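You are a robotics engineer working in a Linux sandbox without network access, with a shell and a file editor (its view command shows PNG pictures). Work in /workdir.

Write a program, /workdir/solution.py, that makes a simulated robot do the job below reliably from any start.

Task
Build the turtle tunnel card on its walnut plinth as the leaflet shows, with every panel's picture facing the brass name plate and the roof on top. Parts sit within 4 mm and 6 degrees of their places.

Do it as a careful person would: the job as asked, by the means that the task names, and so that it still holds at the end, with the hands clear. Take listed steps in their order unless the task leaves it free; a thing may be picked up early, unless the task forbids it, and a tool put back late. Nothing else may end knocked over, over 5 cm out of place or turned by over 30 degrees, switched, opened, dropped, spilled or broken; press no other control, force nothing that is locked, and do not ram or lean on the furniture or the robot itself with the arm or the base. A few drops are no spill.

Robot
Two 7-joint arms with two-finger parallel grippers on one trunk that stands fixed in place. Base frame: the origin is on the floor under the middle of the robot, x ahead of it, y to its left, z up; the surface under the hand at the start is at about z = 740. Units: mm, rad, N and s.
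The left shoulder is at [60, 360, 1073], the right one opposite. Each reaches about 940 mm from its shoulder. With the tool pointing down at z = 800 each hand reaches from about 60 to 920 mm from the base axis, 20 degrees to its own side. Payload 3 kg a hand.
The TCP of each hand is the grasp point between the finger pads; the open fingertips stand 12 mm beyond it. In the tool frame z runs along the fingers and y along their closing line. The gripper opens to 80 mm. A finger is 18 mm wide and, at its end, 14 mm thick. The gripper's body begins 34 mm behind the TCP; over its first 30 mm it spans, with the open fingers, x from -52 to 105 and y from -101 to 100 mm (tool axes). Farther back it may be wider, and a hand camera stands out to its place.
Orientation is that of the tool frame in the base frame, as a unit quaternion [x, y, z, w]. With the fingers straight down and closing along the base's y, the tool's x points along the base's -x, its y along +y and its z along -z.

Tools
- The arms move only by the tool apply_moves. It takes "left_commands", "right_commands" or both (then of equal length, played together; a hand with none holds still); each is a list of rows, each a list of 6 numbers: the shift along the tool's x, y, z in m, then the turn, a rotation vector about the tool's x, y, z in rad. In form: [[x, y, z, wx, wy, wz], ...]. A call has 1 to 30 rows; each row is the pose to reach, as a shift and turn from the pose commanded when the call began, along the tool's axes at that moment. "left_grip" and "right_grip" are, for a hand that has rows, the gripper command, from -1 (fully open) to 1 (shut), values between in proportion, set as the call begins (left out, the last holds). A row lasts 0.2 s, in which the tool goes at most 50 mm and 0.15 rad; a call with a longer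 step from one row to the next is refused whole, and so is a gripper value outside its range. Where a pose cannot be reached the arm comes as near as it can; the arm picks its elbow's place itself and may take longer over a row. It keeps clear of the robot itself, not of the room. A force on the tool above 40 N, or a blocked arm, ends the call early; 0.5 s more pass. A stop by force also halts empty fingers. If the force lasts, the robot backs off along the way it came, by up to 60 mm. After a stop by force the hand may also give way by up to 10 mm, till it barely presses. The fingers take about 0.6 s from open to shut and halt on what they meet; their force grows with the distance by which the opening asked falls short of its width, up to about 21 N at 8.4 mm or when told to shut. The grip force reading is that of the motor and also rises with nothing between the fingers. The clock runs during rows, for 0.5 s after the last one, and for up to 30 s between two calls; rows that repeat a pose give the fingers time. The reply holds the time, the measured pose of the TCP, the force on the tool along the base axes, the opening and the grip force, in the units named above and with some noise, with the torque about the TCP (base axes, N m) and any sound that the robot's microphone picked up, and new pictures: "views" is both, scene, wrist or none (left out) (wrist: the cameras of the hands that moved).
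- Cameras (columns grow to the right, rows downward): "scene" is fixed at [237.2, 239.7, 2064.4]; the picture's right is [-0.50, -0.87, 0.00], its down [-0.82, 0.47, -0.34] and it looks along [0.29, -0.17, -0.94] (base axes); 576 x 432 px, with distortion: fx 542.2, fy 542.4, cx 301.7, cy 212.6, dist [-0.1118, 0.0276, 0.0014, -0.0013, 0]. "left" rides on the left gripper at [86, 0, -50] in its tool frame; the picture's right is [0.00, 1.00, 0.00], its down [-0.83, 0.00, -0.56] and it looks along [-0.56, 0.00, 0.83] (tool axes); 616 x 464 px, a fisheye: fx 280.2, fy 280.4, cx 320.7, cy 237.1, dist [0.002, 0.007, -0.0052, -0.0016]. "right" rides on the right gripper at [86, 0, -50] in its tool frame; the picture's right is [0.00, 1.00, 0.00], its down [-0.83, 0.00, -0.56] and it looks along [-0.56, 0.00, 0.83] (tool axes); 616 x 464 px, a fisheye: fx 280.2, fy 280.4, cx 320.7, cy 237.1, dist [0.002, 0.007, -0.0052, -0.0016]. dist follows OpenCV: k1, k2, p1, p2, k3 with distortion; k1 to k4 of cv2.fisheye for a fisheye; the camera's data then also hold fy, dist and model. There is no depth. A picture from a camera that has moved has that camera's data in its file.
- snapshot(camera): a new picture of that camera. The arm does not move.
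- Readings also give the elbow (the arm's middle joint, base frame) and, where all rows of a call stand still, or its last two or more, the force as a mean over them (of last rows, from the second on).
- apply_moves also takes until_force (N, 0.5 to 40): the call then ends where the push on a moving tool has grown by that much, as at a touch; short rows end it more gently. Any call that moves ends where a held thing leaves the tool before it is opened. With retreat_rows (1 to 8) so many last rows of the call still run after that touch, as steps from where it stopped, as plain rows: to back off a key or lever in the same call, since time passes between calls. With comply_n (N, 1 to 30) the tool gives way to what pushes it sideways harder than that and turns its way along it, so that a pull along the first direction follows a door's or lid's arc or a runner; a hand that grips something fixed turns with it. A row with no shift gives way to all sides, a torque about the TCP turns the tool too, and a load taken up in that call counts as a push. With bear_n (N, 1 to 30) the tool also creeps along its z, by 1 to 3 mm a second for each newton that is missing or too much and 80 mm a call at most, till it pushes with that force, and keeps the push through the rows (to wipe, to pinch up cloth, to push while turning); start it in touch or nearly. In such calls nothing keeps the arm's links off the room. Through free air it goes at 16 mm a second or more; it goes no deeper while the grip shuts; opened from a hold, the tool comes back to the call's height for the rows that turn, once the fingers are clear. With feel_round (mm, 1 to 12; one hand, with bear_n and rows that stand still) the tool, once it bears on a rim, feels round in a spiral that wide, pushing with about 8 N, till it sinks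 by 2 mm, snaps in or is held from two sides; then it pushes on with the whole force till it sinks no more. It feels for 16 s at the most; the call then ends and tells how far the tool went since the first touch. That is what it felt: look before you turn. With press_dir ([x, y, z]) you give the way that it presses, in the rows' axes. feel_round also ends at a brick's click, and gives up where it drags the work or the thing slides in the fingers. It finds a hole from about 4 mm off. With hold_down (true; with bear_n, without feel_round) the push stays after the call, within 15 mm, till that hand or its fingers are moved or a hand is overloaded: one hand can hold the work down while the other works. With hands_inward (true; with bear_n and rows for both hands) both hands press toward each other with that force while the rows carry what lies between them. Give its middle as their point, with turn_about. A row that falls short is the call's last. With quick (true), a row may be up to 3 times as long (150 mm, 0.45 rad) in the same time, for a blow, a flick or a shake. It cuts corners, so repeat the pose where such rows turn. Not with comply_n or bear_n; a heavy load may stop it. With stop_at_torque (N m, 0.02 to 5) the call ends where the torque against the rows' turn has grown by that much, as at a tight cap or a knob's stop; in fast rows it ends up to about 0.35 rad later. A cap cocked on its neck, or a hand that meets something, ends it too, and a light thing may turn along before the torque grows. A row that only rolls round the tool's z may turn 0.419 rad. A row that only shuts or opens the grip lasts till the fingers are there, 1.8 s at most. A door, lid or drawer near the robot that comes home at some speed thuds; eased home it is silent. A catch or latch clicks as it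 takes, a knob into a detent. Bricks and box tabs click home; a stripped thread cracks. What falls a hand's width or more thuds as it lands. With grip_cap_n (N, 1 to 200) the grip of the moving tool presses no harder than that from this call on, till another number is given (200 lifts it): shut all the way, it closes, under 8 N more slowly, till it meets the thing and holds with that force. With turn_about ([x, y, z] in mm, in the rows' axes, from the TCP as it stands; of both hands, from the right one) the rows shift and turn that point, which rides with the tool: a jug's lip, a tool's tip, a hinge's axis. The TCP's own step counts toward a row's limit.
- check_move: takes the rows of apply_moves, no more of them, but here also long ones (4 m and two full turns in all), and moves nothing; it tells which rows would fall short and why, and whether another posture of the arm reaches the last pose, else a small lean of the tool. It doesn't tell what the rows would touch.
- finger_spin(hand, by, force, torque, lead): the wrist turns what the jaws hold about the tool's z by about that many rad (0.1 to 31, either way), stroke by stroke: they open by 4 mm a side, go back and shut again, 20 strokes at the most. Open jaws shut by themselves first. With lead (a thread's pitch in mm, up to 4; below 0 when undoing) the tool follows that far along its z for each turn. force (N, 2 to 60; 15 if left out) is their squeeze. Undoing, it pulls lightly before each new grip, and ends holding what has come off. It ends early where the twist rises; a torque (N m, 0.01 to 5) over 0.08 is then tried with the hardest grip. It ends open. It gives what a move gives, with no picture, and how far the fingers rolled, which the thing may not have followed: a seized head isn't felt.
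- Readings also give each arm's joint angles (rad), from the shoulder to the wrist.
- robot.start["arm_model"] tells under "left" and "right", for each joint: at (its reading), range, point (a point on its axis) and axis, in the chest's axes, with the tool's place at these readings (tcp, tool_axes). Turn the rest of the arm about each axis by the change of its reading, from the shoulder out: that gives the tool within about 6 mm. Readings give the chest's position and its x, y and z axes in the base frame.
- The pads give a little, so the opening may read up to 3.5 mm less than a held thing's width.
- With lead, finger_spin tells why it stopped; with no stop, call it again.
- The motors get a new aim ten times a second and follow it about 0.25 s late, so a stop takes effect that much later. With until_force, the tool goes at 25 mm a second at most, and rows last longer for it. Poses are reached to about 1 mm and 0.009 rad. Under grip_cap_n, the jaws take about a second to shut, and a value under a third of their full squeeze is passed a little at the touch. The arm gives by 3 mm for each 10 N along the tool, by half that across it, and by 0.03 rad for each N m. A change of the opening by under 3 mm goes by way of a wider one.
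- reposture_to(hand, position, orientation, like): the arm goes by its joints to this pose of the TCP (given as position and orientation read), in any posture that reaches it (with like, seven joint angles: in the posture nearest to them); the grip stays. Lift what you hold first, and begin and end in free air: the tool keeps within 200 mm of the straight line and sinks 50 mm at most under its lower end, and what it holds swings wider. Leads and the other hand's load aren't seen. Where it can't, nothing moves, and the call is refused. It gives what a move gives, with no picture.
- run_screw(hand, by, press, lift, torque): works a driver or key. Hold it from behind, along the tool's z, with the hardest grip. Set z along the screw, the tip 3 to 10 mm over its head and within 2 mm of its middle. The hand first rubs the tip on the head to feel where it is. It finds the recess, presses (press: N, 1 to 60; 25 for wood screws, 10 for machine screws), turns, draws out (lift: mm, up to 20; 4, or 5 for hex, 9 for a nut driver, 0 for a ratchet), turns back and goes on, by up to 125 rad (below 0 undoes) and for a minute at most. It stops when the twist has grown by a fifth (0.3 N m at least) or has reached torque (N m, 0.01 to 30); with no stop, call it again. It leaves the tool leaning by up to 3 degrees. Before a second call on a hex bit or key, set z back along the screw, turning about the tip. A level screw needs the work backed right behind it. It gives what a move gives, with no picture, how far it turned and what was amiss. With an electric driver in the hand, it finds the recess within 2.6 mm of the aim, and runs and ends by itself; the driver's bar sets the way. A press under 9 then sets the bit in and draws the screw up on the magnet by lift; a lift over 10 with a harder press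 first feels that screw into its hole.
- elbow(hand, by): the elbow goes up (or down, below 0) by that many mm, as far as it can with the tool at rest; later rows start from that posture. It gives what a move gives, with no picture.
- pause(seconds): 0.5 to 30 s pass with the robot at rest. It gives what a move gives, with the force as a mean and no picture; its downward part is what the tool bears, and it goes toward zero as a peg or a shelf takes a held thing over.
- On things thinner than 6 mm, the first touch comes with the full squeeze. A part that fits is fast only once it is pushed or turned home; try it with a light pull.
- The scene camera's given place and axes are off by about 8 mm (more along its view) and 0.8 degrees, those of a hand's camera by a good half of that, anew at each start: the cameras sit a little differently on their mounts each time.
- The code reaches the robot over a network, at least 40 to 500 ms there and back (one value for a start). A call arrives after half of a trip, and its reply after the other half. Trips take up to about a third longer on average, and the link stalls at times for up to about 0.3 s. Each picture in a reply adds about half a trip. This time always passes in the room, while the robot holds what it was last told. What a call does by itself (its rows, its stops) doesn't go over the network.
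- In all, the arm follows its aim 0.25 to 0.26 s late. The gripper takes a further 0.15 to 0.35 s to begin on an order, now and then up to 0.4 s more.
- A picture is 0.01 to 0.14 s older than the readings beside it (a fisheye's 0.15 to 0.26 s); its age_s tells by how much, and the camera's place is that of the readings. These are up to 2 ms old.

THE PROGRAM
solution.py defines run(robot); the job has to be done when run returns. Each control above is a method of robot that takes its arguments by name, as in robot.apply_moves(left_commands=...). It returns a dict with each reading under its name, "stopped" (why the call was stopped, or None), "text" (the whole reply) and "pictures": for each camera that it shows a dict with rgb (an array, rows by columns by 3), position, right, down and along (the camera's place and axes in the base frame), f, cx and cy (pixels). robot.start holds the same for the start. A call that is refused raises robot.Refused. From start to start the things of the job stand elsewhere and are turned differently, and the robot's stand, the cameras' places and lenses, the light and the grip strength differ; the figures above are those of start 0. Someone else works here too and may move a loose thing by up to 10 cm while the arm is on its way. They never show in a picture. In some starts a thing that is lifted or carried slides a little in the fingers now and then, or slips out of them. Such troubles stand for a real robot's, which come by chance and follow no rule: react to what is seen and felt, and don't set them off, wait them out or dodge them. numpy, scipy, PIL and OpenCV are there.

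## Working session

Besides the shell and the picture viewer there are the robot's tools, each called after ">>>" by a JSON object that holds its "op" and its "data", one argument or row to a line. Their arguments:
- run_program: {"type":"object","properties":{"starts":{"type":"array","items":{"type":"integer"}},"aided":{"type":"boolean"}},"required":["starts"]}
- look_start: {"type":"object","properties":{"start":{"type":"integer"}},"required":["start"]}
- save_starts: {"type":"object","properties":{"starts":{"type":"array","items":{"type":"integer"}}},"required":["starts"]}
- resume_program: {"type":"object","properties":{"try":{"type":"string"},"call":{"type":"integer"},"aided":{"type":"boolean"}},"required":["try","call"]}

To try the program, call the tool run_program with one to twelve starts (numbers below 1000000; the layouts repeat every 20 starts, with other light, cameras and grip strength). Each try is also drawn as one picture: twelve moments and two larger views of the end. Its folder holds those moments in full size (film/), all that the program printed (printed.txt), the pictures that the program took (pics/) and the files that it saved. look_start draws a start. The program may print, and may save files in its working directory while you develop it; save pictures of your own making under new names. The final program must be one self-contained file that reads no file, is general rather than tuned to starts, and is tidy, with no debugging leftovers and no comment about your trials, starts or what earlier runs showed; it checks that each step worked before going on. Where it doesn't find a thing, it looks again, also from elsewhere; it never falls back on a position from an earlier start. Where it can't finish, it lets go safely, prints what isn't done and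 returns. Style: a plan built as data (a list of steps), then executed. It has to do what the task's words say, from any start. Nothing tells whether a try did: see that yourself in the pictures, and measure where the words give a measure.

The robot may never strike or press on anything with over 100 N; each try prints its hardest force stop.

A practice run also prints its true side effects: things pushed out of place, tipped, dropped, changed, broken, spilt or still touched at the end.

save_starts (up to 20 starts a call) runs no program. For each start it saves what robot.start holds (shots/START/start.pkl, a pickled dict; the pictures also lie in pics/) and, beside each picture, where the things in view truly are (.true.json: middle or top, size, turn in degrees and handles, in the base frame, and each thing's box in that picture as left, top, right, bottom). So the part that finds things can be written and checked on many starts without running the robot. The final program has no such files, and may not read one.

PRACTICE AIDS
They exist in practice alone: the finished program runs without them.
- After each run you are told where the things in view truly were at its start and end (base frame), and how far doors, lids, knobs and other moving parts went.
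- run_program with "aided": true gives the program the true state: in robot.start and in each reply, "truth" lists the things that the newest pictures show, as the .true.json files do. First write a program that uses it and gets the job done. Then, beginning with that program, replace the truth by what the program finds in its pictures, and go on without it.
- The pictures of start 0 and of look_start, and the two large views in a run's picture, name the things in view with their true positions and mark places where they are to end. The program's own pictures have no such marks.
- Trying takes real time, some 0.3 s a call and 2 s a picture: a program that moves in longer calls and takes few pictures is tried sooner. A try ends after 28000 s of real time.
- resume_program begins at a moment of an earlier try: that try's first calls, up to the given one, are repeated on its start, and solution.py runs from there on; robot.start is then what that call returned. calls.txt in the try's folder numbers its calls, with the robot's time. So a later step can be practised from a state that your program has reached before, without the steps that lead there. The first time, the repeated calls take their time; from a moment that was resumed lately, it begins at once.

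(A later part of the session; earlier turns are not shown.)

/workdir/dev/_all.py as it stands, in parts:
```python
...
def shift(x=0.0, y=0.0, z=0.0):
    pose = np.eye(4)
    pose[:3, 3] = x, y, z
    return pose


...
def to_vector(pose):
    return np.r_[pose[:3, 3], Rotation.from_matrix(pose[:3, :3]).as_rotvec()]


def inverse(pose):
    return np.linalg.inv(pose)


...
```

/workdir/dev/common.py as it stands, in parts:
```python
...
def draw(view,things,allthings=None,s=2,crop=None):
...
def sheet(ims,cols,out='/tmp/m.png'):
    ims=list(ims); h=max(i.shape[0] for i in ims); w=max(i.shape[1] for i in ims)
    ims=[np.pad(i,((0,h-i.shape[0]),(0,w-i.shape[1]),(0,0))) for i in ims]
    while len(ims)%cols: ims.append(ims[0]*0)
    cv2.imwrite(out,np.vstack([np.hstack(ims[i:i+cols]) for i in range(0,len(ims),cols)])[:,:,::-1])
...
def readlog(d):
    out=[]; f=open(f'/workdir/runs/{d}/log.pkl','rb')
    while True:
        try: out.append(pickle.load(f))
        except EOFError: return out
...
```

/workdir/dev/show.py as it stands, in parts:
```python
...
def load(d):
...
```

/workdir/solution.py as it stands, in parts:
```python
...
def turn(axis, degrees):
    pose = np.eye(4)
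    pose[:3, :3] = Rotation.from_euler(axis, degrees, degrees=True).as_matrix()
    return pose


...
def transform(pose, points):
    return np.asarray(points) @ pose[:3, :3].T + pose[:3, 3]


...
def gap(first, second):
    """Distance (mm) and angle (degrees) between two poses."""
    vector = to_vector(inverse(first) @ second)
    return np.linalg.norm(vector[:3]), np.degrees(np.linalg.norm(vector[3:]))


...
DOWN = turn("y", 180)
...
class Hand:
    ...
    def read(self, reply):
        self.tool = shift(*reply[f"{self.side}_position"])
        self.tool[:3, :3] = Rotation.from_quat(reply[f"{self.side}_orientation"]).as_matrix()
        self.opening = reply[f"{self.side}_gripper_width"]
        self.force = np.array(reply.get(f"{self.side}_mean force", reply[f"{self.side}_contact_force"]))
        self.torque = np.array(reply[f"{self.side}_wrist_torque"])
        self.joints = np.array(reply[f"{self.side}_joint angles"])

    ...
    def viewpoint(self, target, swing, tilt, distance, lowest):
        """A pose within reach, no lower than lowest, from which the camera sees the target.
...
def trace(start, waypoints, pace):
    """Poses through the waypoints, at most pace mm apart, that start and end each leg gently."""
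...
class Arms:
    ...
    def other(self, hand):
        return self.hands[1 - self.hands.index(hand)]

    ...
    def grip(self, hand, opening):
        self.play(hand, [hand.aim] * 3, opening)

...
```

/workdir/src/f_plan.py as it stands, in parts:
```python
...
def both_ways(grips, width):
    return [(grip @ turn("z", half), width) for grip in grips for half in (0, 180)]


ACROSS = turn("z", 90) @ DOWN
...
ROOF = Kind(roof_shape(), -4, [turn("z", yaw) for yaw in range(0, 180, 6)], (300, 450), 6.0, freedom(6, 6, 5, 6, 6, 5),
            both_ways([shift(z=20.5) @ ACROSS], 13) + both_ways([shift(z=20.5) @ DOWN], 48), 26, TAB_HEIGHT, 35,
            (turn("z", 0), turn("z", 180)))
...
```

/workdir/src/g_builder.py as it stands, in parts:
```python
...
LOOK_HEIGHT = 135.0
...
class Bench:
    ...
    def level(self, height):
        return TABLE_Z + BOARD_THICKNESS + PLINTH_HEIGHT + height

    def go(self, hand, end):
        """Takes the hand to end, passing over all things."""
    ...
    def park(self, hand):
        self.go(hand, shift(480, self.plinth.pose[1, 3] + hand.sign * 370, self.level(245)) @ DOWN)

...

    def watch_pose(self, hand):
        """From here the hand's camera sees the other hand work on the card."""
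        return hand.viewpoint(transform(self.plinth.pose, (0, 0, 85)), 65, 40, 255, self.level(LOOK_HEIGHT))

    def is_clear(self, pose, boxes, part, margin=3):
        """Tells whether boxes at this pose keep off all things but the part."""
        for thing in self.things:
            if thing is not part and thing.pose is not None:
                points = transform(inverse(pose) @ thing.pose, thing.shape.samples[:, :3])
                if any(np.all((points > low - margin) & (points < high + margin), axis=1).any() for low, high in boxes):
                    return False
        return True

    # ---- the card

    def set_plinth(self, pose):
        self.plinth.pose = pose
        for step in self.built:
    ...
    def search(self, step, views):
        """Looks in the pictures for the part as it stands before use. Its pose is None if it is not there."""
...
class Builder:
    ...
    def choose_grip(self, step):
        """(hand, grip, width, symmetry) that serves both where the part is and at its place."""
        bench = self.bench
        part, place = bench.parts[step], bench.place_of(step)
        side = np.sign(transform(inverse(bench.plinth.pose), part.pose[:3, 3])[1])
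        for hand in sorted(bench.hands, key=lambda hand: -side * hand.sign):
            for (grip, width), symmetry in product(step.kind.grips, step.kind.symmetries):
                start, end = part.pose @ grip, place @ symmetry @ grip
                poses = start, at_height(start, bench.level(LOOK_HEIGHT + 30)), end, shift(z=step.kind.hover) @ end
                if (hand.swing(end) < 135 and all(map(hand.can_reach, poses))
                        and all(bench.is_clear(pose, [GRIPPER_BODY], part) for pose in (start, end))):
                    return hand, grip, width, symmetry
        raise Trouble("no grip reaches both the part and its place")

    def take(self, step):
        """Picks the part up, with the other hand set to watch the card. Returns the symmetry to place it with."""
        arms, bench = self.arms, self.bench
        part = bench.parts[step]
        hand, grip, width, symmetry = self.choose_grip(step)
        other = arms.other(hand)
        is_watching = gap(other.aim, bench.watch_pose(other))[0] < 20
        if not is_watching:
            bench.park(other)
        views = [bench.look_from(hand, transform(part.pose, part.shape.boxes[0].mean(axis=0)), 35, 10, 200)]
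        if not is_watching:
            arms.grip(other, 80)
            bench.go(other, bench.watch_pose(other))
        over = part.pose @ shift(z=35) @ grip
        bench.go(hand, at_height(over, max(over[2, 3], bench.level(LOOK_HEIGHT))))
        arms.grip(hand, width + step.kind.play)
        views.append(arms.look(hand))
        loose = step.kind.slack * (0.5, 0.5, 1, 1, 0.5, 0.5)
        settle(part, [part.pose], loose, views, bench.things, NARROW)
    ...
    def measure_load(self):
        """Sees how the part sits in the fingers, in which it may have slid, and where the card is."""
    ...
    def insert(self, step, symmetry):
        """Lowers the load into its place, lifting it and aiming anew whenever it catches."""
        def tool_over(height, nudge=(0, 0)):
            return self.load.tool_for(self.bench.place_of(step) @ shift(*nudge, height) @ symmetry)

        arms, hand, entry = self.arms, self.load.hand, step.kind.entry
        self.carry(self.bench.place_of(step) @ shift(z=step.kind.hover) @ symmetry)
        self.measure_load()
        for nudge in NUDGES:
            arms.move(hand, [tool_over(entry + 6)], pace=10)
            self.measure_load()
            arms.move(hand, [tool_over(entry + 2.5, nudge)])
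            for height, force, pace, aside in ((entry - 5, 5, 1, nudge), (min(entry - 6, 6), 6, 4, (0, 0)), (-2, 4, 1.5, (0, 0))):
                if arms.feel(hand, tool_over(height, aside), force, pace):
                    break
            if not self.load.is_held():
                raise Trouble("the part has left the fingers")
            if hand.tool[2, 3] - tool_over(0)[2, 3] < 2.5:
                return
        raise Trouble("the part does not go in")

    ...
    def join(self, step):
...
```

>>> {"op": "run_program", "data": {
  "starts": [3,15],
  "aided": true
}}

```text
start 3: the program ran to its end; ended at 545 s after 301 calls; force stops 0; side effects: none; picture: runs/011_start3/film.png
truly, at the start (base frame, mm): grooved side wall middle [722.0, 254.0, 805.0], turned -90.0 degrees; grooved side wall middle [722.0, 6.0, 805.0], turned 90.0 degrees; cream window panel middle [769.0, -102.0, 791.0], turned -90.0 degrees; pink coral panel middle [590.0, 362.0, 791.0], turned -90.0 degrees; green turtle panel middle [770.0, 362.0, 791.0], turned -90.0 degrees; teal wave panel middle [700.0, -102.0, 791.0], turned -90.0 degrees; blue bubble panel middle [680.0, 362.0, 791.0], turned -90.0 degrees; walnut roof middle [541.0, -117.0, 763.0], turned -4.0 degrees; walnut plinth middle [679.0, 130.0, 763.0], turned -90.0 degrees; tunnel card board middle [677.0, 130.0, 752.0], turned -90.0 degrees
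truly, at the end (base frame, mm): grooved side wall middle [690.0, 187.0, 813.0], turned -90.0 degrees; grooved side wall middle [689.0, 74.0, 813.0], turned 90.0 degrees; cream window panel middle [654.0, 132.0, 815.0], turned -90.0 degrees; pink coral panel middle [672.0, 131.0, 815.0], turned -90.0 degrees; green turtle panel middle [689.0, 131.0, 815.0], turned -91.0 degrees; teal wave panel middle [707.0, 131.0, 815.0], turned -91.0 degrees; blue bubble panel middle [726.0, 130.0, 815.0], turned -90.0 degrees; walnut roof middle [541.0, -117.0, 763.0], turned -4.0 degrees
[231] TROUBLE refused reposture_to right it found no way there; nothing moved
[232] TROUBLE the right hand fell short of its aim
[251] TROUBLE refused reposture_to right it found no way there; nothing moved
[252] TROUBLE the right hand fell short of its aim
[271] TROUBLE refused reposture_to right it found no way there; nothing moved
[272] TROUBLE the right hand fell short of its aim
[291] TROUBLE refused reposture_to right it found no way there; nothing moved
[292] TROUBLE the right hand fell short of its aim
[297] TROUBLE the roof could not be placed
Stopped, as the roof could not be placed. Not in place: roof.

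start 15: the program ran to its end; ended at 471 s after 254 calls; force stops 0; side effects: none; picture: runs/011_start15/film.png
truly, at the start (base frame, mm): grooved side wall middle [772.0, 54.0, 805.0], turned -90.0 degrees; grooved side wall middle [772.0, -194.0, 805.0], turned 90.0 degrees; cream window panel middle [820.0, -302.0, 791.0], turned -90.0 degrees; pink coral panel middle [639.0, 162.0, 791.0], turned -90.0 degrees; green turtle panel middle [820.0, 162.0, 791.0], turned -90.0 degrees; teal wave panel middle [750.0, -302.0, 791.0], turned -90.0 degrees; blue bubble panel middle [730.0, 162.0, 791.0], turned -90.0 degrees; walnut roof middle [590.0, -342.0, 763.0], turned -57.0 degrees; walnut plinth middle [730.0, -70.0, 763.0], turned -90.0 degrees; tunnel card board middle [727.0, -70.0, 752.0], turned -90.0 degrees
truly, at the end (base frame, mm): grooved side wall middle [739.0, -13.0, 813.0], turned -90.0 degrees; grooved side wall middle [739.0, -126.0, 813.0], turned 90.0 degrees; cream window panel middle [702.0, -71.0, 815.0], turned -90.0 degrees; pink coral panel middle [721.0, -70.0, 815.0], turned -90.0 degrees; green turtle panel middle [739.0, -70.0, 815.0], turned -90.0 degrees; teal wave panel middle [757.0, -70.0, 815.0], turned -90.0 degrees; walnut roof middle [738.0, -69.0, 870.0], turned -90.0 degrees
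```

```bash
cd /workdir/dev; sed -n '/== roof/,$p' ../runs/011_start3/trace.txt | head -20 | cut -c1-250; grep -n "measure\|==" ../runs/011_start3/trace.txt | cut -c1-170 | head -32; cat > t14.py <<'E'
from common import *
def tool(r,sd): 
    t=shift(*r[sd+'_position']); t[:3,:3]=Rotation.from_quat(r[sd+'_orientation']).as_matrix(); return t
E=[];F=[]
for d in sys.argv[1:]:
    log=readlog(d)
    for i,(n,kw,r) in enumerate(log):
        if n=='reposture_to':
            sd=kw['hand']; w=shift(*kw['position']); w[:3,:3]=Rotation.from_quat(kw['orientation']).as_matrix()
            e=to_vector(inverse(w)@tool(r,sd)); dq=np.array(r[sd+'_joint angles'])-kw['like']
            E.append(np.r_[e[:3],np.degrees(e[3:]),abs(dq).max(),r['t']-log[i-1][2]['t'] if 't' in log[i-1][2] else 3])
            if abs(dq).max()>.1: print(d,i,sd,dq)
            j=i+1
            if j<len(log) and sd+'_commands' in log[j][1] and abs(np.array(log[j][1][sd+'_commands'])).max()<1e-6:
                e2=to_vector(inverse(w)@tool(log[j][2],sd)); F.append(np.r_[e[:3],e2[:3]])
E=np.array(E); print(len(E),E.mean(0),E.std(0),abs(E).max(0),sep='\n'); F=np.array(F); print(F.std(0),np.corrcoef(F.T)[:3,3:])
E
python3 t14.py 011_start3 011_start15
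```

```text
== roof [226 t=415.8 cpu=44] left [  0.    0.   20.5 180.    0.  -90. ]
   [231] TROUBLE refused reposture_to right it found no way there; nothing moved
   [232] NOTE: right hand out of reach, approached as far as the arm can: row 2 (row 2: the arm would meet the other arm; short by 16.0 mm and 0.07 rad)
   [232] TROUBLE the right hand fell short of its aim
roof: the right hand fell short of its aim.
   [247] settle plinth     [689.98 130.47 773.09  -0.     0.01  -0.6 ] sup 0.88 moved [2.37 0.2 ]
   [247] settle roof       [-144.94 -250.05  -24.71   -7.33   -0.99   87.07] sup 0.86 moved [3.15 7.98]
== roof [247 t=450.6 cpu=49] left [  0.    0.   20.5 180.    0.  -90. ]
   [251] TROUBLE refused reposture_to right it found no way there; nothing moved
   [252] NOTE: right hand out of reach, approached as far as the arm can: row 2 (row 2: the arm would meet the other arm; short by 15.0 mm and 0.07 rad)
   [252] TROUBLE the right hand fell short of its aim
roof: the right hand fell short of its aim.
   [267] settle plinth     [690.43 130.42 773.09  -0.     0.01  -0.3 ] sup 0.80 moved [0.45 0.3 ]
   [267] settle roof       [-146.59 -248.88  -24.4    -7.02   -1.1    86.8 ] sup 0.83 moved [4.82 7.82]
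== roof [267 t=484.7 cpu=55] left [  0.    0.   20.5 180.    0.  -90. ]
   [271] TROUBLE refused reposture_to right it found no way there; nothing moved
   [272] NOTE: right hand out of reach, approached as far as the arm can: row 2 (row 2: the arm would meet the other arm; short by 18.0 mm and 0.087 rad)
   [272] TROUBLE the right hand fell short of its aim
roof: the right hand fell short of its aim.
   [287] settle plinth     [690.29 130.04 773.09  -0.     0.01  -0.33] sup 0.80 moved [0.41 0.03]
11:== left wall [32 t=51.0 cpu=33] left [  0.   0.  70. 180.   0. 180.]
15:   [47] measure left wall  [-0.89 56.5  40.99  0.11  0.37 -0.19] sup 0.90 moved [0.71 0.07] plinth [687.88 129.94  -0.02]
16:   [50] measure left wall  [-0.46 56.41 20.64 -0.34 -0.05 -0.14] sup 0.89 moved [0.26 0.03] plinth [687.93 129.67   0.03]
20:   [59] measure left wall  [ 0.22 56.3   0.54 -0.18  0.18 -0.26] sup 0.95 moved [0.59 0.34] plinth [687.62 130.12   0.06]
21:== right wall [59 t=120.9 cpu=34] right [  0.   0.  70. 180.   0.   0.]
25:   [76] measure right wall [   1.18  -55.89   39.68   -0.01    0.1  -179.98] sup 0.83 moved [0.86 0.2 ] plinth [687.32 129.98   0.1 ]
26:   [79] measure right wall [  0.68 -56.57  20.04  -0.    -0.18 179.98] sup 0.74 moved [0.59 0.28] plinth [687.   129.77   0.14]
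30:   [88] measure right wall [  0.37 -56.44   0.18   0.09   0.03 179.98] sup 0.75 moved [0.29 0.11] plinth [686.89 129.72   0.1 ]
31:== blue bubble panel [88 t=167.2 cpu=36] left [  0.    0.   75.5 180.    0.   90. ]
35:   [104] measure blue bubbl [ 37.     0.96 108.36   0.07  -0.06  -0.04] sup 0.76 moved [0.47 0.04] plinth [686.79 129.37   0.05]
36:   [107] measure blue bubbl [36.29  0.42 88.6   0.19 -0.07  0.  ] sup 0.81 moved [0.46 0.12] plinth [686.9 128.9   0. ]
40:   [116] measure blue bubbl [35.95  0.58 -0.61 -0.22 -0.34  0.12] sup 0.81 moved [1.63 0.4 ] plinth [686.95 128.59  -0.  ]
41:== teal wave panel [116 t=217.6 cpu=38] right [   0.   -12.    75.5 -180.    14.   -90. ]
45:   [133] measure teal wave  [ 18.92  -1.43 108.1   -0.29  -0.22  -0.  ] sup 0.73 moved [1.37 0.18] plinth [686.59 128.84  -0.01]
46:   [136] measure teal wave  [17.37 -0.45 88.14  0.03  0.19 -0.01] sup 0.72 moved [0.36 0.1 ] plinth [686.61 129.14  -0.02]
50:   [145] measure teal wave  [18.09 -0.62  0.88 -0.03  0.24 -0.08] sup 0.73 moved [0.13 0.25] plinth [686.59 129.48   0.1 ]
51:== green turtle panel [145 t=270.0 cpu=39] left [  0.    0.   75.5 180.    0.   90. ]
55:   [161] measure green turt [  1.52  -1.01 109.33  -0.23  -0.06   0.07] sup 0.77 moved [0.78 0.09] plinth [686.66 129.31   0.02]
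56:   [164] measure green turt [-0.27  0.79 88.91  0.27  0.26  0.08] sup 0.75 moved [0.49 0.02] plinth [686.84 129.25   0.08]
60:   [173] measure green turt [ 0.18  0.27  0.64 -0.02  0.33 -0.36] sup 0.76 moved [0.53 0.39] plinth [686.65 128.97   0.05]
61:== pink coral panel [173 t=321.2 cpu=41] left [  0.    0.   75.5 180.    0.   90. ]
65:   [185] measure pink coral [-17.16   0.01 108.9   -0.05  -0.38  -0.42] sup 0.79 moved [0.9  0.06] plinth [686.88 128.72   0.01]
66:   [188] measure pink coral [-17.87   0.4   88.36  -0.16   0.09  -0.07] sup 0.79 moved [0.37 0.11] plinth [686.94 128.43   0.07]
70:   [197] measure pink coral [-16.88   0.6    0.79   0.1    0.02  -0.07] sup 0.76 moved [0.43 0.11] plinth [686.67 128.26  -0.01]
71:== cream window panel [197 t=363.9 cpu=43] right [  0.    0.   75.5 180.    0.  -90. ]
75:   [214] measure cream wind [-35.89  -0.14 108.06  -0.07   0.02   0.12] sup 0.78 moved [0.25 0.11] plinth [686.48 128.5   -0.11]
76:   [217] measure cream wind [-35.83  -0.03  87.86  -0.14   0.01   0.04] sup 0.80 moved [0.4  0.07] plinth [686.71 128.69  -0.04]
80:   [226] measure cream wind [-36.77  -0.88   0.9   -0.03   0.69   0.12] sup 0.82 moved [0.11 0.7 ] plinth [688.03 129.13  -0.4 ]
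81:== roof [226 t=415.8 cpu=44] left [  0.    0.   20.5 180.    0.  -90. ]
88:== roof [247 t=450.6 cpu=49] left [  0.    0.   20.5 180.    0.  -90. ]
95:== roof [267 t=484.7 cpu=55] left [  0.    0.   20.5 180.    0.  -90. ]
102:== roof [287 t=521.6 cpu=62] left [  0.    0.   20.5 180.    0.  -90. ]
011_start15 1 right [-0.1  -0.    0.1   0.    0.02 -0.   -0.01]
011_start15 153 right [ 0.06  0.   -0.11 -0.01 -0.21  0.01  0.2 ]
149
[-0.01  0.02  0.02  0.02 -0.01 -0.02  0.02  2.54]
[0.38 0.41 0.34 0.15 0.16 0.14 0.02 0.9 ]
[1.46 1.8  0.9  0.36 0.47 0.37 0.21 8.5 ]
[0.26 0.3  0.37 0.28 0.25 0.33] [[ 0.65 -0.47 -0.1 ]
 [-0.26  0.58 -0.28]
 [ 0.21 -0.23  0.67]]
```

```bash
cd /workdir; python3 - <<'E'
p='/workdir/src/g_builder.py'; s=open(p).read()
a=s.index('    def watch_pose'); b=s.index('    def is_clear')
s=s[:a]+'''    def watch_pose(self, hand):
        """From here the hand's camera sees the other hand work on the card."""
        return hand.viewpoint(transform(self.plinth.pose, (0, 0, 85)), 65, 40, 255, self.level(LOOK_HEIGHT))

    def is_watching(self, hand):
        return gap(hand.aim, self.watch_pose(hand))[0] < 20

    def watch(self, hand):
        if not self.is_watching(hand):
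            self.arms.grip(hand, 80)
            self.go(hand, self.watch_pose(hand))

    def sideways(self, hand, pose):
        """How far this pose lies from the card toward the hand's own side."""
        return hand.sign * (pose[1, 3] - self.plinth.pose[1, 3])

'''+s[b:]
s=s.replace('''        side = np.sign(transform(inverse(bench.plinth.pose), part.pose[:3, 3])[1])
        for hand in sorted(bench.hands, key=lambda hand: -side * hand.sign):''','''        for hand in sorted(bench.hands, key=lambda hand: -bench.sideways(hand, part.pose)):''')
s=s.replace('''        is_watching = gap(other.aim, bench.watch_pose(other))[0] < 20
        if not is_watching:
            bench.park(other)
''','''        has_room = bench.sideways(hand, part.pose) > 100
        if not (has_room and bench.is_watching(other)):
            bench.park(other)
''')
s=s.replace('''        if not is_watching:
            arms.grip(other, 80)
            bench.go(other, bench.watch_pose(other))
''','''        if has_room:
            bench.watch(other)
''')
s=s.replace('''@ shift(z=step.kind.hover) @ symmetry)
        self.measure_load()''','''@ shift(z=step.kind.hover) @ symmetry)
        self.bench.watch(arms.other(hand))
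        self.measure_load()''')
s=s.replace('''"""Picks the part up, with the other hand set to watch the card. Returns the symmetry to place it with."""''','''"""Looks closely at the part and picks it up. Returns the symmetry to place it with."""''')
open(p,'w').write(s)
p='/workdir/src/f_plan.py'; s=open(p).read()
s=s.replace('''            both_ways([shift(z=20.5) @ ACROSS], 13) + both_ways([shift(z=20.5) @ DOWN], 48), 26,''','''            both_ways([shift(z=20.5) @ turn("x", lean) @ ACROSS for lean in (0, 8, -8, 14, -14)], 13)
            + both_ways([shift(z=20.5) @ DOWN], 48), 26,''')
open(p,'w').write(s)
E
cat src/*.py dev/rec.py > solution.py; python3 -c "import solution"
cat > dev/sumry.py <<'E'
import sys,re,glob
for d in sorted(glob.glob(f'/workdir/runs/{sys.argv[1]}_*')):
    L=open(d+'/trace.txt').read().split('\n'); cur=None; out=[]; n=0; sup=[]
    for l in L:
        if l.startswith('=='):
            if cur: out.append(f'{cur}{n-3 or ""}')
            cur=l.split()[1][:3]; n=0
        if ' measure ' in l:
            n+=1; m=re.search(r'sup (\S+) moved \[ *(\S+) +([^\] ]+)',l); sup.append(float(m[1]))
            if float(m[2])>2.5 or float(m[3])>2: out.append(f'<{l.split()[0]}{m[2]},{m[3]}>')
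    out.append(f'{cur}{n-3 or ""}')
    print(d.split('/')[-1],' '.join(out),'minsup',min(sup or [0]))
E
```

```text
(no output)
```

>>> {"op": "run_program", "data": {
  "starts": [3,14,13,16,17,18,19,10,11,12,6,9],
  "aided": true
}}

```text
start 3: the program ran to its end; ended at 473 s after 254 calls; force stops 0; side effects: none; picture: runs/012_start3/film.png
truly, at the start (base frame, mm): grooved side wall middle [722.0, 254.0, 805.0], turned -90.0 degrees; grooved side wall middle [722.0, 6.0, 805.0], turned 90.0 degrees; cream window panel middle [769.0, -102.0, 791.0], turned -90.0 degrees; pink coral panel middle [590.0, 362.0, 791.0], turned -90.0 degrees; green turtle panel middle [770.0, 362.0, 791.0], turned -90.0 degrees; teal wave panel middle [700.0, -102.0, 791.0], turned -90.0 degrees; blue bubble panel middle [680.0, 362.0, 791.0], turned -90.0 degrees; walnut roof middle [541.0, -117.0, 763.0], turned -4.0 degrees; walnut plinth middle [679.0, 130.0, 763.0], turned -90.0 degrees; tunnel card board middle [677.0, 130.0, 752.0], turned -90.0 degrees
truly, at the end (base frame, mm): grooved side wall middle [690.0, 187.0, 813.0], turned -90.0 degrees; grooved side wall middle [690.0, 74.0, 813.0], turned 90.0 degrees; cream window panel middle [654.0, 132.0, 815.0], turned -90.0 degrees; pink coral panel middle [672.0, 131.0, 815.0], turned -90.0 degrees; green turtle panel middle [690.0, 131.0, 815.0], turned -90.0 degrees; teal wave panel middle [708.0, 130.0, 815.0], turned -90.0 degrees; walnut roof middle [689.0, 130.0, 870.0], turned -90.0 degrees

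start 14: the program ran to its end; ended at 448 s after 238 calls; force stops 0; side effects: none; picture: runs/012_start14/film.png
truly, at the start (base frame, mm): grooved side wall middle [722.0, 104.0, 805.0], turned -90.0 degrees; grooved side wall middle [722.0, -144.0, 805.0], turned 90.0 degrees; cream window panel middle [770.0, -252.0, 791.0], turned -90.0 degrees; pink coral panel middle [589.0, 212.0, 791.0], turned -90.0 degrees; green turtle panel middle [770.0, 212.0, 791.0], turned -90.0 degrees; teal wave panel middle [700.0, -252.0, 791.0], turned -90.0 degrees; blue bubble panel middle [680.0, 212.0, 791.0], turned -90.0 degrees; walnut roof middle [564.0, -213.0, 764.0], turned -21.0 degrees; walnut plinth middle [680.0, -20.0, 763.0], turned -90.0 degrees; tunnel card board middle [677.0, -20.0, 752.0], turned -90.0 degrees; tunnel card leaflet middle [942.0, -20.0, 873.0], turned -90.0 degrees
truly, at the end (base frame, mm): grooved side wall middle [687.0, 37.0, 813.0], turned -90.0 degrees; grooved side wall middle [687.0, -76.0, 813.0], turned 90.0 degrees; cream window panel middle [770.0, -252.0, 791.0], turned -90.0 degrees; pink coral panel middle [589.0, 212.0, 791.0], turned -90.0 degrees; green turtle panel middle [770.0, 212.0, 791.0], turned -90.0 degrees; teal wave panel middle [723.0, -20.0, 815.0], turned -90.0 degrees; blue bubble panel middle [640.0, 202.0, 758.0], turned -90.0 degrees; walnut roof middle [564.0, -213.0, 764.0], turned -21.0 degrees
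[103] TROUBLE a move was stopped: stopped in row 7 (left hand): the held thing left the tool; the commanded po
[165] TROUBLE the part is not where it was
[189] TROUBLE the fingers met something on the way to the part
[212] TROUBLE the part is not where it was
[234] TROUBLE the part is not where it was
[238] TROUBLE the teal wave panel could not be placed
Stopped, as the teal wave panel could not be placed. Not in place: teal wave panel, green turtle panel, pink c

start 13: the program ran to its end; ended at 424 s after 259 calls; force stops 0; side effects: none; picture: runs/012_start13/film.png
truly, at the start (base frame, mm): grooved side wall middle [672.0, 254.0, 805.0], turned -90.0 degrees; grooved side wall middle [672.0, 6.0, 805.0], turned 90.0 degrees; cream window panel middle [719.0, -102.0, 791.0], turned -90.0 degrees; pink coral panel middle [540.0, 362.0, 791.0], turned -90.0 degrees; green turtle panel middle [720.0, 362.0, 791.0], turned -90.0 degrees; teal wave panel middle [650.0, -102.0, 791.0], turned -90.0 degrees; blue bubble panel middle [630.0, 362.0, 791.0], turned -90.0 degrees; walnut roof middle [464.0, 61.0, 761.0], turned 121.0 degrees; walnut plinth middle [629.0, 130.0, 763.0], turned -90.0 degrees; tunnel card leaflet middle [892.0, 130.0, 873.0], turned -90.0 degrees; tunnel card board middle [627.0, 130.0, 752.0], turned -90.0 degrees
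truly, at the end (base frame, mm): grooved side wall middle [639.0, 187.0, 813.0], turned -90.0 degrees; grooved side wall middle [639.0, 74.0, 813.0], turned 90.0 degrees; cream window panel middle [603.0, 131.0, 815.0], turned -90.0 degrees; pink coral panel middle [621.0, 130.0, 815.0], turned -90.0 degrees; green turtle panel middle [639.0, 129.0, 815.0], turned -90.0 degrees; teal wave panel middle [657.0, 130.0, 815.0], turned -90.0 degrees; walnut roof middle [640.0, 131.0, 870.0], turned 90.0 degrees

start 16: the program ran to its end; ended at 470 s after 293 calls; force stops 0; side effects: none; picture: runs/012_start16/film.png
truly, at the start (base frame, mm): grooved side wall middle [722.0, 104.0, 805.0], turned -90.0 degrees; grooved side wall middle [722.0, -144.0, 805.0], turned 90.0 degrees; cream window panel middle [770.0, -252.0, 791.0], turned -90.0 degrees; pink coral panel middle [589.0, 212.0, 791.0], turned -90.0 degrees; green turtle panel middle [770.0, 212.0, 791.0], turned -90.0 degrees; teal wave panel middle [700.0, -252.0, 791.0], turned -90.0 degrees; blue bubble panel middle [680.0, 212.0, 791.0], turned -90.0 degrees; walnut roof middle [587.0, -310.0, 764.0], turned -161.0 degrees; walnut plinth middle [680.0, -20.0, 763.0], turned -90.0 degrees; tunnel card board middle [677.0, -20.0, 752.0], turned -90.0 degrees
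truly, at the end (base frame, mm): grooved side wall middle [687.0, 37.0, 813.0], turned -90.0 degrees; grooved side wall middle [688.0, -77.0, 813.0], turned 90.0 degrees; cream window panel middle [769.0, -252.0, 791.0], turned -90.0 degrees; pink coral panel middle [670.0, -20.0, 815.0], turned -90.0 degrees; green turtle panel middle [688.0, -21.0, 815.0], turned -90.0 degrees; teal wave panel middle [706.0, -20.0, 815.0], turned -90.0 degrees; blue bubble panel middle [723.0, -20.0, 815.0], turned -90.0 degrees; walnut roof middle [587.0, -310.0, 764.0], turned -161.0 degrees
[212] TROUBLE the part is not where it was
[235] TROUBLE the part is not where it was
[263] TROUBLE the plinth is not to be seen
[289] TROUBLE the plinth is not to be seen
[293] TROUBLE the cream window panel could not be placed
Stopped, as the cream window panel could not be placed. Not in place: cream window panel, roof.

start 17: the program ran to its end; ended at 436 s after 258 calls; force stops 0; side effects: none; picture: runs/012_start17/film.png
truly, at the start (base frame, mm): grooved side wall middle [672.0, 154.0, 805.0], turned -90.0 degrees; grooved side wall middle [672.0, -94.0, 805.0], turned 90.0 degrees; cream window panel middle [720.0, -202.0, 791.0], turned -90.0 degrees; pink coral panel middle [539.0, 262.0, 791.0], turned -90.0 degrees; green turtle panel middle [720.0, 262.0, 791.0], turned -90.0 degrees; teal wave panel middle [650.0, -202.0, 791.0], turned -90.0 degrees; blue bubble panel middle [630.0, 262.0, 791.0], turned -90.0 degrees; walnut roof middle [581.0, -211.0, 764.0], turned 87.0 degrees; walnut plinth middle [629.0, 30.0, 763.0], turned -90.0 degrees; tunnel card board middle [627.0, 30.0, 752.0], turned -90.0 degrees
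truly, at the end (base frame, mm): grooved side wall middle [639.0, 87.0, 813.0], turned -90.0 degrees; grooved side wall middle [639.0, -26.0, 813.0], turned 90.0 degrees; cream window panel middle [603.0, 30.0, 815.0], turned -90.0 degrees; pink coral panel middle [621.0, 31.0, 815.0], turned -90.0 degrees; green turtle panel middle [639.0, 30.0, 815.0], turned -90.0 degrees; teal wave panel middle [657.0, 31.0, 815.0], turned -90.0 degrees; walnut roof middle [640.0, 31.0, 870.0], turned 90.0 degrees

start 18: the program ran to its end; ended at 337 s after 217 calls; force stops 0; side effects: none; picture: runs/012_start18/film.png
truly, at the start (base frame, mm): grooved side wall middle [672.0, 154.0, 805.0], turned -90.0 degrees; grooved side wall middle [672.0, -94.0, 805.0], turned 90.0 degrees; cream window panel middle [720.0, -202.0, 791.0], turned -90.0 degrees; pink coral panel middle [539.0, 262.0, 791.0], turned -90.0 degrees; green turtle panel middle [720.0, 262.0, 791.0], turned -90.0 degrees; teal wave panel middle [650.0, -202.0, 791.0], turned -90.0 degrees; blue bubble panel middle [630.0, 262.0, 791.0], turned -90.0 degrees; walnut roof middle [523.0, -211.0, 764.0], turned 91.0 degrees; walnut plinth middle [629.0, 30.0, 763.0], turned -90.0 degrees; tunnel card board middle [627.0, 30.0, 752.0], turned -90.0 degrees
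truly, at the end (base frame, mm): grooved side wall middle [637.0, 103.0, 813.0], turned -94.0 degrees; grooved side wall middle [642.0, -27.0, 829.0], turned 90.0 degrees; cream window panel middle [720.0, -202.0, 791.0], turned -90.0 degrees; pink coral panel middle [539.0, 262.0, 791.0], turned -90.0 degrees; green turtle panel middle [720.0, 262.0, 791.0], turned -90.0 degrees; teal wave panel middle [650.0, -202.0, 791.0], turned -90.0 degrees; blue bubble panel middle [630.0, 262.0, 791.0], turned -90.0 degrees; walnut roof middle [523.0, -211.0, 764.0], turned 91.0 degrees
[76] TROUBLE the part has left the fingers
[129] TROUBLE the part is not to be seen
[169] TROUBLE the part is not to be seen
[215] TROUBLE the part is not to be seen
[217] TROUBLE the right wall could not be placed
Stopped, as the right wall could not be placed. Not in place: right wall, blue bubble panel, teal wave panel,

start 19: the program ran to its end; ended at 397 s after 258 calls; force stops 0; side effects: none; picture: runs/012_start19/film.png
truly, at the start (base frame, mm): grooved side wall middle [672.0, 104.0, 805.0], turned -90.0 degrees; grooved side wall middle [672.0, -144.0, 805.0], turned 90.0 degrees; cream window panel middle [720.0, -252.0, 791.0], turned -90.0 degrees; pink coral panel middle [539.0, 212.0, 791.0], turned -90.0 degrees; green turtle panel middle [720.0, 212.0, 791.0], turned -90.0 degrees; teal wave panel middle [650.0, -252.0, 791.0], turned -90.0 degrees; blue bubble panel middle [630.0, 212.0, 791.0], turned -90.0 degrees; walnut roof middle [512.0, -202.0, 764.0], turned -18.0 degrees; walnut plinth middle [630.0, -20.0, 763.0], turned -90.0 degrees; tunnel card board middle [627.0, -20.0, 752.0], turned -90.0 degrees
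truly, at the end (base frame, mm): grooved side wall middle [638.0, 37.0, 813.0], turned -90.0 degrees; grooved side wall middle [638.0, -76.0, 813.0], turned 90.0 degrees; cream window panel middle [602.0, -20.0, 815.0], turned -90.0 degrees; pink coral panel middle [620.0, -19.0, 815.0], turned -90.0 degrees; green turtle panel middle [638.0, -19.0, 815.0], turned -90.0 degrees; teal wave panel middle [656.0, -20.0, 815.0], turned -90.0 degrees; walnut roof middle [637.0, -19.0, 870.0], turned -90.0 degrees

start 10: the program ran to its end; ended at 494 s after 258 calls; force stops 0; side effects: none; picture: runs/012_start10/film.png
truly, at the start (base frame, mm): grooved side wall middle [672.0, 154.0, 805.0], turned -90.0 degrees; grooved side wall middle [672.0, -94.0, 805.0], turned 90.0 degrees; cream window panel middle [720.0, -202.0, 791.0], turned -90.0 degrees; pink coral panel middle [539.0, 262.0, 791.0], turned -90.0 degrees; green turtle panel middle [720.0, 262.0, 791.0], turned -90.0 degrees; teal wave panel middle [650.0, -202.0, 791.0], turned -90.0 degrees; blue bubble panel middle [630.0, 262.0, 791.0], turned -90.0 degrees; walnut roof middle [519.0, -245.0, 764.0], turned 38.0 degrees; walnut plinth middle [629.0, 30.0, 763.0], turned -90.0 degrees; tunnel card board middle [627.0, 30.0, 752.0], turned -90.0 degrees; tunnel card leaflet middle [892.0, 30.0, 873.0], turned -90.0 degrees
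truly, at the end (base frame, mm): grooved side wall middle [639.0, 87.0, 813.0], turned -90.0 degrees; grooved side wall middle [639.0, -26.0, 813.0], turned 90.0 degrees; cream window panel middle [603.0, 30.0, 815.0], turned -90.0 degrees; pink coral panel middle [621.0, 30.0, 815.0], turned -90.0 degrees; green turtle panel middle [639.0, 29.0, 815.0], turned -90.0 degrees; teal wave panel middle [657.0, 31.0, 815.0], turned -90.0 degrees; walnut roof middle [639.0, 31.0, 870.0], turned 90.0 degrees

start 11: the program ran to its end; ended at 485 s after 263 calls; force stops 0; side effects: none; picture: runs/012_start11/film.png
truly, at the start (base frame, mm): grooved side wall middle [672.0, 154.0, 805.0], turned -90.0 degrees; grooved side wall middle [672.0, -94.0, 805.0], turned 90.0 degrees; cream window panel middle [719.0, -202.0, 791.0], turned -90.0 degrees; pink coral panel middle [540.0, 262.0, 791.0], turned -90.0 degrees; green turtle panel middle [720.0, 262.0, 791.0], turned -90.0 degrees; teal wave panel middle [650.0, -202.0, 791.0], turned -90.0 degrees; blue bubble panel middle [630.0, 262.0, 791.0], turned -90.0 degrees; walnut roof middle [527.0, -217.0, 764.0], turned -14.0 degrees; walnut plinth middle [629.0, 30.0, 763.0], turned -90.0 degrees; tunnel card board middle [627.0, 30.0, 752.0], turned -90.0 degrees; tunnel card leaflet middle [892.0, 30.0, 873.0], turned -90.0 degrees
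truly, at the end (base frame, mm): grooved side wall middle [639.0, 87.0, 813.0], turned -90.0 degrees; grooved side wall middle [639.0, -26.0, 813.0], turned 90.0 degrees; cream window panel middle [603.0, 30.0, 815.0], turned -90.0 degrees; pink coral panel middle [621.0, 31.0, 815.0], turned -90.0 degrees; green turtle panel middle [639.0, 30.0, 815.0], turned -90.0 degrees; teal wave panel middle [657.0, 30.0, 815.0], turned -90.0 degrees; walnut roof middle [639.0, 31.0, 870.0], turned -90.0 degrees

start 12: the program ran to its end; ended at 322 s after 212 calls; force stops 0; side effects: none; picture: runs/012_start12/film.png
truly, at the start (base frame, mm): grooved side wall middle [672.0, 154.0, 805.0], turned -90.0 degrees; grooved side wall middle [672.0, -94.0, 805.0], turned 90.0 degrees; cream window panel middle [719.0, -202.0, 791.0], turned -90.0 degrees; pink coral panel middle [540.0, 262.0, 791.0], turned -90.0 degrees; green turtle panel middle [720.0, 262.0, 791.0], turned -90.0 degrees; teal wave panel middle [650.0, -202.0, 791.0], turned -90.0 degrees; blue bubble panel middle [630.0, 262.0, 791.0], turned -90.0 degrees; walnut roof middle [483.0, -250.0, 762.0], turned 18.0 degrees; walnut plinth middle [629.0, 30.0, 763.0], turned -90.0 degrees; tunnel card board middle [627.0, 30.0, 752.0], turned -90.0 degrees; tunnel card leaflet middle [892.0, 30.0, 873.0], turned -90.0 degrees
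truly, at the end (base frame, mm): grooved side wall middle [637.0, 86.0, 813.0], turned -90.0 degrees; grooved side wall middle [637.0, -27.0, 813.0], turned 90.0 degrees; cream window panel middle [719.0, -202.0, 791.0], turned -90.0 degrees; pink coral panel middle [540.0, 262.0, 791.0], turned -90.0 degrees; green turtle panel middle [720.0, 262.0, 791.0], turned -90.0 degrees; teal wave panel middle [650.0, -202.0, 791.0], turned -90.0 degrees; blue bubble panel middle [673.0, 31.0, 815.0], turned -90.0 degrees; walnut roof middle [483.0, -250.0, 762.0], turned 18.0 degrees
[129] TROUBLE the part is not where it was
[156] TROUBLE the plinth is not to be seen
[182] TROUBLE the plinth is not to be seen
[208] TROUBLE the plinth is not to be seen
[212] TROUBLE the teal wave panel could not be placed
Stopped, as the teal wave panel could not be placed. Not in place: teal wave panel, green turtle panel, pink c

start 6: the program ran to its end; ended at 429 s after 258 calls; force stops 0; side effects: none; picture: runs/012_start6/film.png
truly, at the start (base frame, mm): grooved side wall middle [672.0, 154.0, 805.0], turned -90.0 degrees; grooved side wall middle [672.0, -94.0, 805.0], turned 90.0 degrees; cream window panel middle [720.0, -202.0, 791.0], turned -90.0 degrees; pink coral panel middle [539.0, 262.0, 791.0], turned -90.0 degrees; green turtle panel middle [720.0, 262.0, 791.0], turned -90.0 degrees; teal wave panel middle [650.0, -202.0, 791.0], turned -90.0 degrees; blue bubble panel middle [630.0, 262.0, 791.0], turned -90.0 degrees; walnut roof middle [514.0, -170.0, 764.0], turned -41.0 degrees; walnut plinth middle [629.0, 30.0, 763.0], turned -90.0 degrees; tunnel card board middle [627.0, 30.0, 752.0], turned -90.0 degrees; tunnel card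 leaflet middle [892.0, 30.0, 873.0], turned -90.0 degrees
truly, at the end (base frame, mm): grooved side wall middle [637.0, 87.0, 813.0], turned -90.0 degrees; grooved side wall middle [638.0, -26.0, 813.0], turned 90.0 degrees; cream window panel middle [601.0, 30.0, 815.0], turned -90.0 degrees; pink coral panel middle [620.0, 30.0, 815.0], turned -90.0 degrees; green turtle panel middle [638.0, 30.0, 815.0], turned -90.0 degrees; teal wave panel middle [656.0, 29.0, 815.0], turned -90.0 degrees; walnut roof middle [638.0, 31.0, 870.0], turned -89.0 degrees

start 9: the program ran to its end; ended at 518 s after 304 calls; force stops 0; side effects: none; picture: runs/012_start9/film.png
truly, at the start (base frame, mm): grooved side wall middle [672.0, 154.0, 805.0], turned -90.0 degrees; grooved side wall middle [672.0, -94.0, 805.0], turned 90.0 degrees; cream window panel middle [719.0, -202.0, 791.0], turned -90.0 degrees; pink coral panel middle [540.0, 262.0, 791.0], turned -90.0 degrees; green turtle panel middle [720.0, 262.0, 791.0], turned -90.0 degrees; teal wave panel middle [650.0, -202.0, 791.0], turned -90.0 degrees; blue bubble panel middle [630.0, 262.0, 791.0], turned -90.0 degrees; walnut roof middle [522.0, -241.0, 764.0], turned -171.0 degrees; walnut plinth middle [629.0, 30.0, 763.0], turned -90.0 degrees; tunnel card board middle [627.0, 30.0, 752.0], turned -90.0 degrees; tunnel card leaflet middle [892.0, 30.0, 873.0], turned -90.0 degrees
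truly, at the end (base frame, mm): grooved side wall middle [637.0, 86.0, 813.0], turned -90.0 degrees; grooved side wall middle [637.0, -26.0, 813.0], turned 90.0 degrees; cream window panel middle [601.0, 29.0, 815.0], turned -90.0 degrees; pink coral panel middle [619.0, 29.0, 815.0], turned -90.0 degrees; green turtle panel middle [637.0, 30.0, 815.0], turned -90.0 degrees; teal wave panel middle [655.0, 30.0, 815.0], turned -90.0 degrees; walnut roof middle [636.0, 30.0, 871.0], turned -90.0 degrees
[211] TROUBLE the part is not where it was
[234] TROUBLE the part is not where it was
```

```bash
cd /workdir/runs; python3 ../dev/sumry.py 012; echo; sed -n '/== right wall/,$p' 012_start18/trace.txt | head -24 | cut -c1-190; echo; sed -n '/== teal/,$p' 012_start12/trace.txt | head -12| cut -c1-160; echo;  sed -n '/== cream/,$p' 012_start16/trace.txt | head -12| cut -c1-160; echo; sed -n '/== blue/,$p' 012_start14/trace.txt | head -14| cut -c1-160
```

```text
012_start10 lef rig blu tea gre pin cre roo minsup 0.72
012_start11 lef rig1 blu tea gre pin cre roo minsup 0.71
012_start12 lef rig blu tea-3 minsup 0.74
012_start13 lef rig blu tea gre pin cre roo minsup 0.72
012_start14 lef rig blu-3 blu tea-3 tea-3 tea-3 tea-3 minsup 0.75
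012_start16 lef rig blu tea1 <[170]11.43,0.47> gre pin cre-3 cre-3 minsup 0.74
012_start17 lef rig blu tea gre pin cre roo minsup 0.65
012_start18 lef rig-3 minsup 0.9
012_start19 lef rig blu tea gre pin cre roo minsup 0.72
012_start3 lef rig blu tea <[161]3.23,0.07> gre <[185]5.98,0.02> pin cre roo minsup 0.72
012_start6 lef rig blu tea gre pin cre roo minsup 0.7
012_start9 lef rig blu tea gre pin cre-3 cre-3 cre roo minsup 0.73

== right wall [61 t=107.9 cpu=41] right [  0.   0.  70. 180.   0.   0.]
   [71] settle right wall [  34.57 -125.23   -8.42   -0.15    0.13  179.69] sup 0.92 moved [1.27 0.26]
   [73 t=126.1] right at [672.3 -94.6 836.1] F [-0.6  0.  -0.3] w 36.1 
   [74 t=127.7] right at [672.2 -94.6 836.1] F [0.3 0.4 2.1] w 11.8 
   [76] TROUBLE the part has left the fingers
right wall: the part has left the fingers.
   [95] settle plinth     [633.03  34.16 773.65   0.     0.01  -1.94] sup 0.26 moved [5.47 2.11]
   [99] settle plinth     [634.05  45.59 772.59  -0.    -0.    -3.7 ] sup 0.69 moved [4.73 3.7 ]
   [99] settle plinth     [579.82   7.52 801.25   0.     0.    -3.27] sup 0.50 moved [36.13 11.73]
   [113] settle plinth     [634.27  46.95 772.59  -0.    -0.    -3.59] sup 0.70 moved [1.38 0.11]
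   [113] settle right wall [  64.77 -105.39   -6.46    0.63    0.03 -166.81] sup 0.44 moved [ 3.78 13.2 ]
   [113] settle right wall [  2.29 -54.49  15.1   -0.17  -0.85 179.13] sup 0.50 moved [15.41  1.23]
   [123] settle plinth     [633.02  44.29 772.59  -0.    -0.    -3.77] sup 0.45 moved [2.94 0.18]
   [127] settle plinth     [633.78  45.5  773.84  -0.    -0.    -3.91] sup 0.69 moved [4.67 3.91]
   [127] settle plinth     [580.86   9.76 798.38   0.    -0.    -3.57] sup 0.46 moved [32.64 11.43]
   [129] TROUBLE the part is not to be seen
right wall: the part is not to be seen.
   [141] settle plinth     [633.74  45.87 773.84  -0.     0.    -3.82] sup 0.65 moved [0.38 0.08]
   [141] settle right wall [  84.05 -129.51   -7.29   -0.26   -0.53  173.49] sup 0.25 moved [ 15.58 173.49]
   [141] settle right wall [  2.55 -56.09  12.26   0.07  -0.19 177.18] sup 0.54 moved [12.53  2.82]
   [153] settle plinth     [632.4   45.89 773.84  -0.     0.    -3.84] sup 0.68 moved [1.34 0.02]
   [153] settle right wall [  65.17 -105.12   -6.17    0.36   -0.01 -166.3 ] sup 0.46 moved [19.81 13.71]
   [153] settle right wall [  3.3  -53.8   14.47  -0.21  -0.88 179.44] sup 0.49 moved [15.1   1.07]
   [163] settle plinth     [633.87  46.63 773.84  -0.    -0.    -4.2 ] sup 0.54 moved [1.65 0.35]

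== teal wave panel [119 t=188.8 cpu=43] right [  0.    0.   75.5 180.    0.  -90. ]
   [129] settle teal wave  [  16.36 -231.54  -23.69   -0.09   -3.53    0.78] sup 0.66 moved [0.68 0.89]
   [129] TROUBLE the part is not where it was
teal wave panel: the part is not where it was.
   [144] settle plinth     [636.7   31.78 773.45   0.     0.01  -0.42] sup 0.58 moved [2.02 0.48]
   [148] settle plinth     [600.5   54.99 788.78  -0.     0.    -0.65] sup 0.30 moved [18.26  9.35]
   [148] settle plinth     [608.13   7.79 771.41  -0.    -0.    -0.11] sup 0.40 moved [ 8.81 14.89]
   [152] settle plinth     [610.43  48.39 794.34  -0.    -0.     0.72] sup 0.39 moved [20.4  10.72]
   [152] settle plinth     [611.86   6.59 793.86  -0.    -0.    -0.29] sup 0.34 moved [21.65 15.29]
   [156] settle plinth     [605.04  40.2  768.44  -0.     0.    -9.28] sup 0.23 moved [12.67  0.72]
   [156] settle plinth     [603.91   8.08 782.21   0.     0.    -0.52] sup 0.40 moved [12.35 25.52]
   [156] TROUBLE the plinth is not to be seen

== cream window panel [203 t=333.5 cpu=58] right [  0.    0.   75.5 180.    0.  -90. ]
   [212] settle cream wind [  86.78 -231.87  -23.21    0.07   -7.91   -0.09] sup 0.60 moved [0.76 0.53]
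   [212] TROUBLE the part is not where it was
cream window panel: the part is not where it was.
   [228] settle plinth     [687.9  -21.62 774.02  -0.01  -0.01   0.08] sup 0.83 moved [1.32 0.27]
   [228] settle cream wind [  84.55 -230.75  -23.1    -0.04   -6.21    0.06] sup 0.93 moved [0.62 2.21]
== cream window panel [228 t=371.2 cpu=61] right [  0.    0.   75.5 180.    0.  -90. ]
   [235] settle cream wind [  85.56 -230.5   -22.81    0.07   -7.43   -0.6 ] sup 0.65 moved [1.08 1.38]
   [235] TROUBLE the part is not where it was
cream window panel: the part is not where it was.
   [251] settle plinth     [687.57 -18.84 774.02  -0.01  -0.01   0.46] sup 0.50 moved [2.8  0.37]
   [255] settle plinth     [691.38 -11.25 768.02  -0.     0.    -0.7 ] sup 0.48 moved [7.19 0.7 ]

== blue bubble panel [88 t=169.6 cpu=41] left [  0.    0.   75.5 180.    0.   90. ]
   [98] settle blue bubbl [ -3.82 231.72 -23.66   0.01  -3.88   0.04] sup 0.83 moved [0.22 0.08]
   [100 t=194.6] left at [677.  212.5 826.4] F [ 0.2 -0.4  0.1] w 23.6 
   [101 t=196.5] left at [676.9 212.6 826.4] F [-0.2 -0.1  0.1] w 1.6 
   [103 t=200.7] left at [695.7 124.1 942.3] F [-0.1 -0.7  0.2] w 0.1 STOP stopped in row 7 (left hand): the held thing left the tool; the commanded pose is now
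   [103] TROUBLE a move was stopped: stopped in row 7 (left hand): the held thing left the tool; the commanded pose is now the measured one
blue bubble panel: a move was stopped: stopped in row 7 (left hand): the held thing left the tool; the commanded pose is now the measured one.
   [122] settle plinth     [687.47 -19.93 774.39  -0.    -0.     0.07] sup 0.69 moved [0.43 0.11]
   [122] settle blue bubbl [  16.7  -170.5   -22.89    0.22   -4.17   -3.03] sup 0.45 moved [32.55  3.03]
   [122] settle blue bubbl [37.27 -2.73 36.76 -1.93 -0.22 -0.68] sup 0.44 moved [35.89  2.06]
   [134] settle plinth     [687.68 -19.78 774.39  -0.    -0.     0.33] sup 0.71 moved [0.26 0.26]
   [134] settle blue bubbl [  14.52 -232.15  -24.29    0.     -4.41   -0.15] sup 0.95 moved [23.87  8.41]
== blue bubble panel [134 t=253.3 cpu=47] right [  0.    0.   75.5 180.    0.  -90. ]
   [141] settle blue bubbl [  14.74 -231.7   -24.36   -0.06   -3.66    0.49] sup 0.77 moved [0.51 0.98]
```

```bash
cd /workdir/dev; python3 show.py 012_start12 124 129; python3 - <<'E'
from show import *
ims=[]
for d,c in (('012_start12',129),('012_start16',212),('012_start9',211),('012_start18',0)):
    log,arms,vs,things=load(d)
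    if not c: c=[k for k in vs if k>76][0]; print(c)
    ims.append(draw(vs[c],things(c),things(c),s=1))
    ims.append(draw(vs[c],[],s=1))
sheet([ims[i] for i in (0,2,4,7)],2)
E
```

```text
Traceback (most recent call last):
  File "/workdir/dev/show.py", line 19, in <module>
    log,arms,vs,things=load(sys.argv[1]); ims=[]
                       ~~~~^^^^^^^^^^^^^
  File "/workdir/dev/show.py", line 10, in load
    v=arms.view_of(r['pictures'][kw['camera']],h); v.tool=h.tool if h else None; v.call=i; v.truth=r.get('truth'); vs[i]=v
      ^^^^^^^^^^^^
AttributeError: 'Arms' object has no attribute 'view_of'
Traceback (most recent call last):
  File "<stdin>", line 4, in <module>
  File "/workdir/dev/show.py", line 10, in load
    v=arms.view_of(r['pictures'][kw['camera']],h); v.tool=h.tool if h else None; v.call=i; v.truth=r.get('truth'); vs[i]=v
      ^^^^^^^^^^^^
AttributeError: 'Arms' object has no attribute 'view_of'
```

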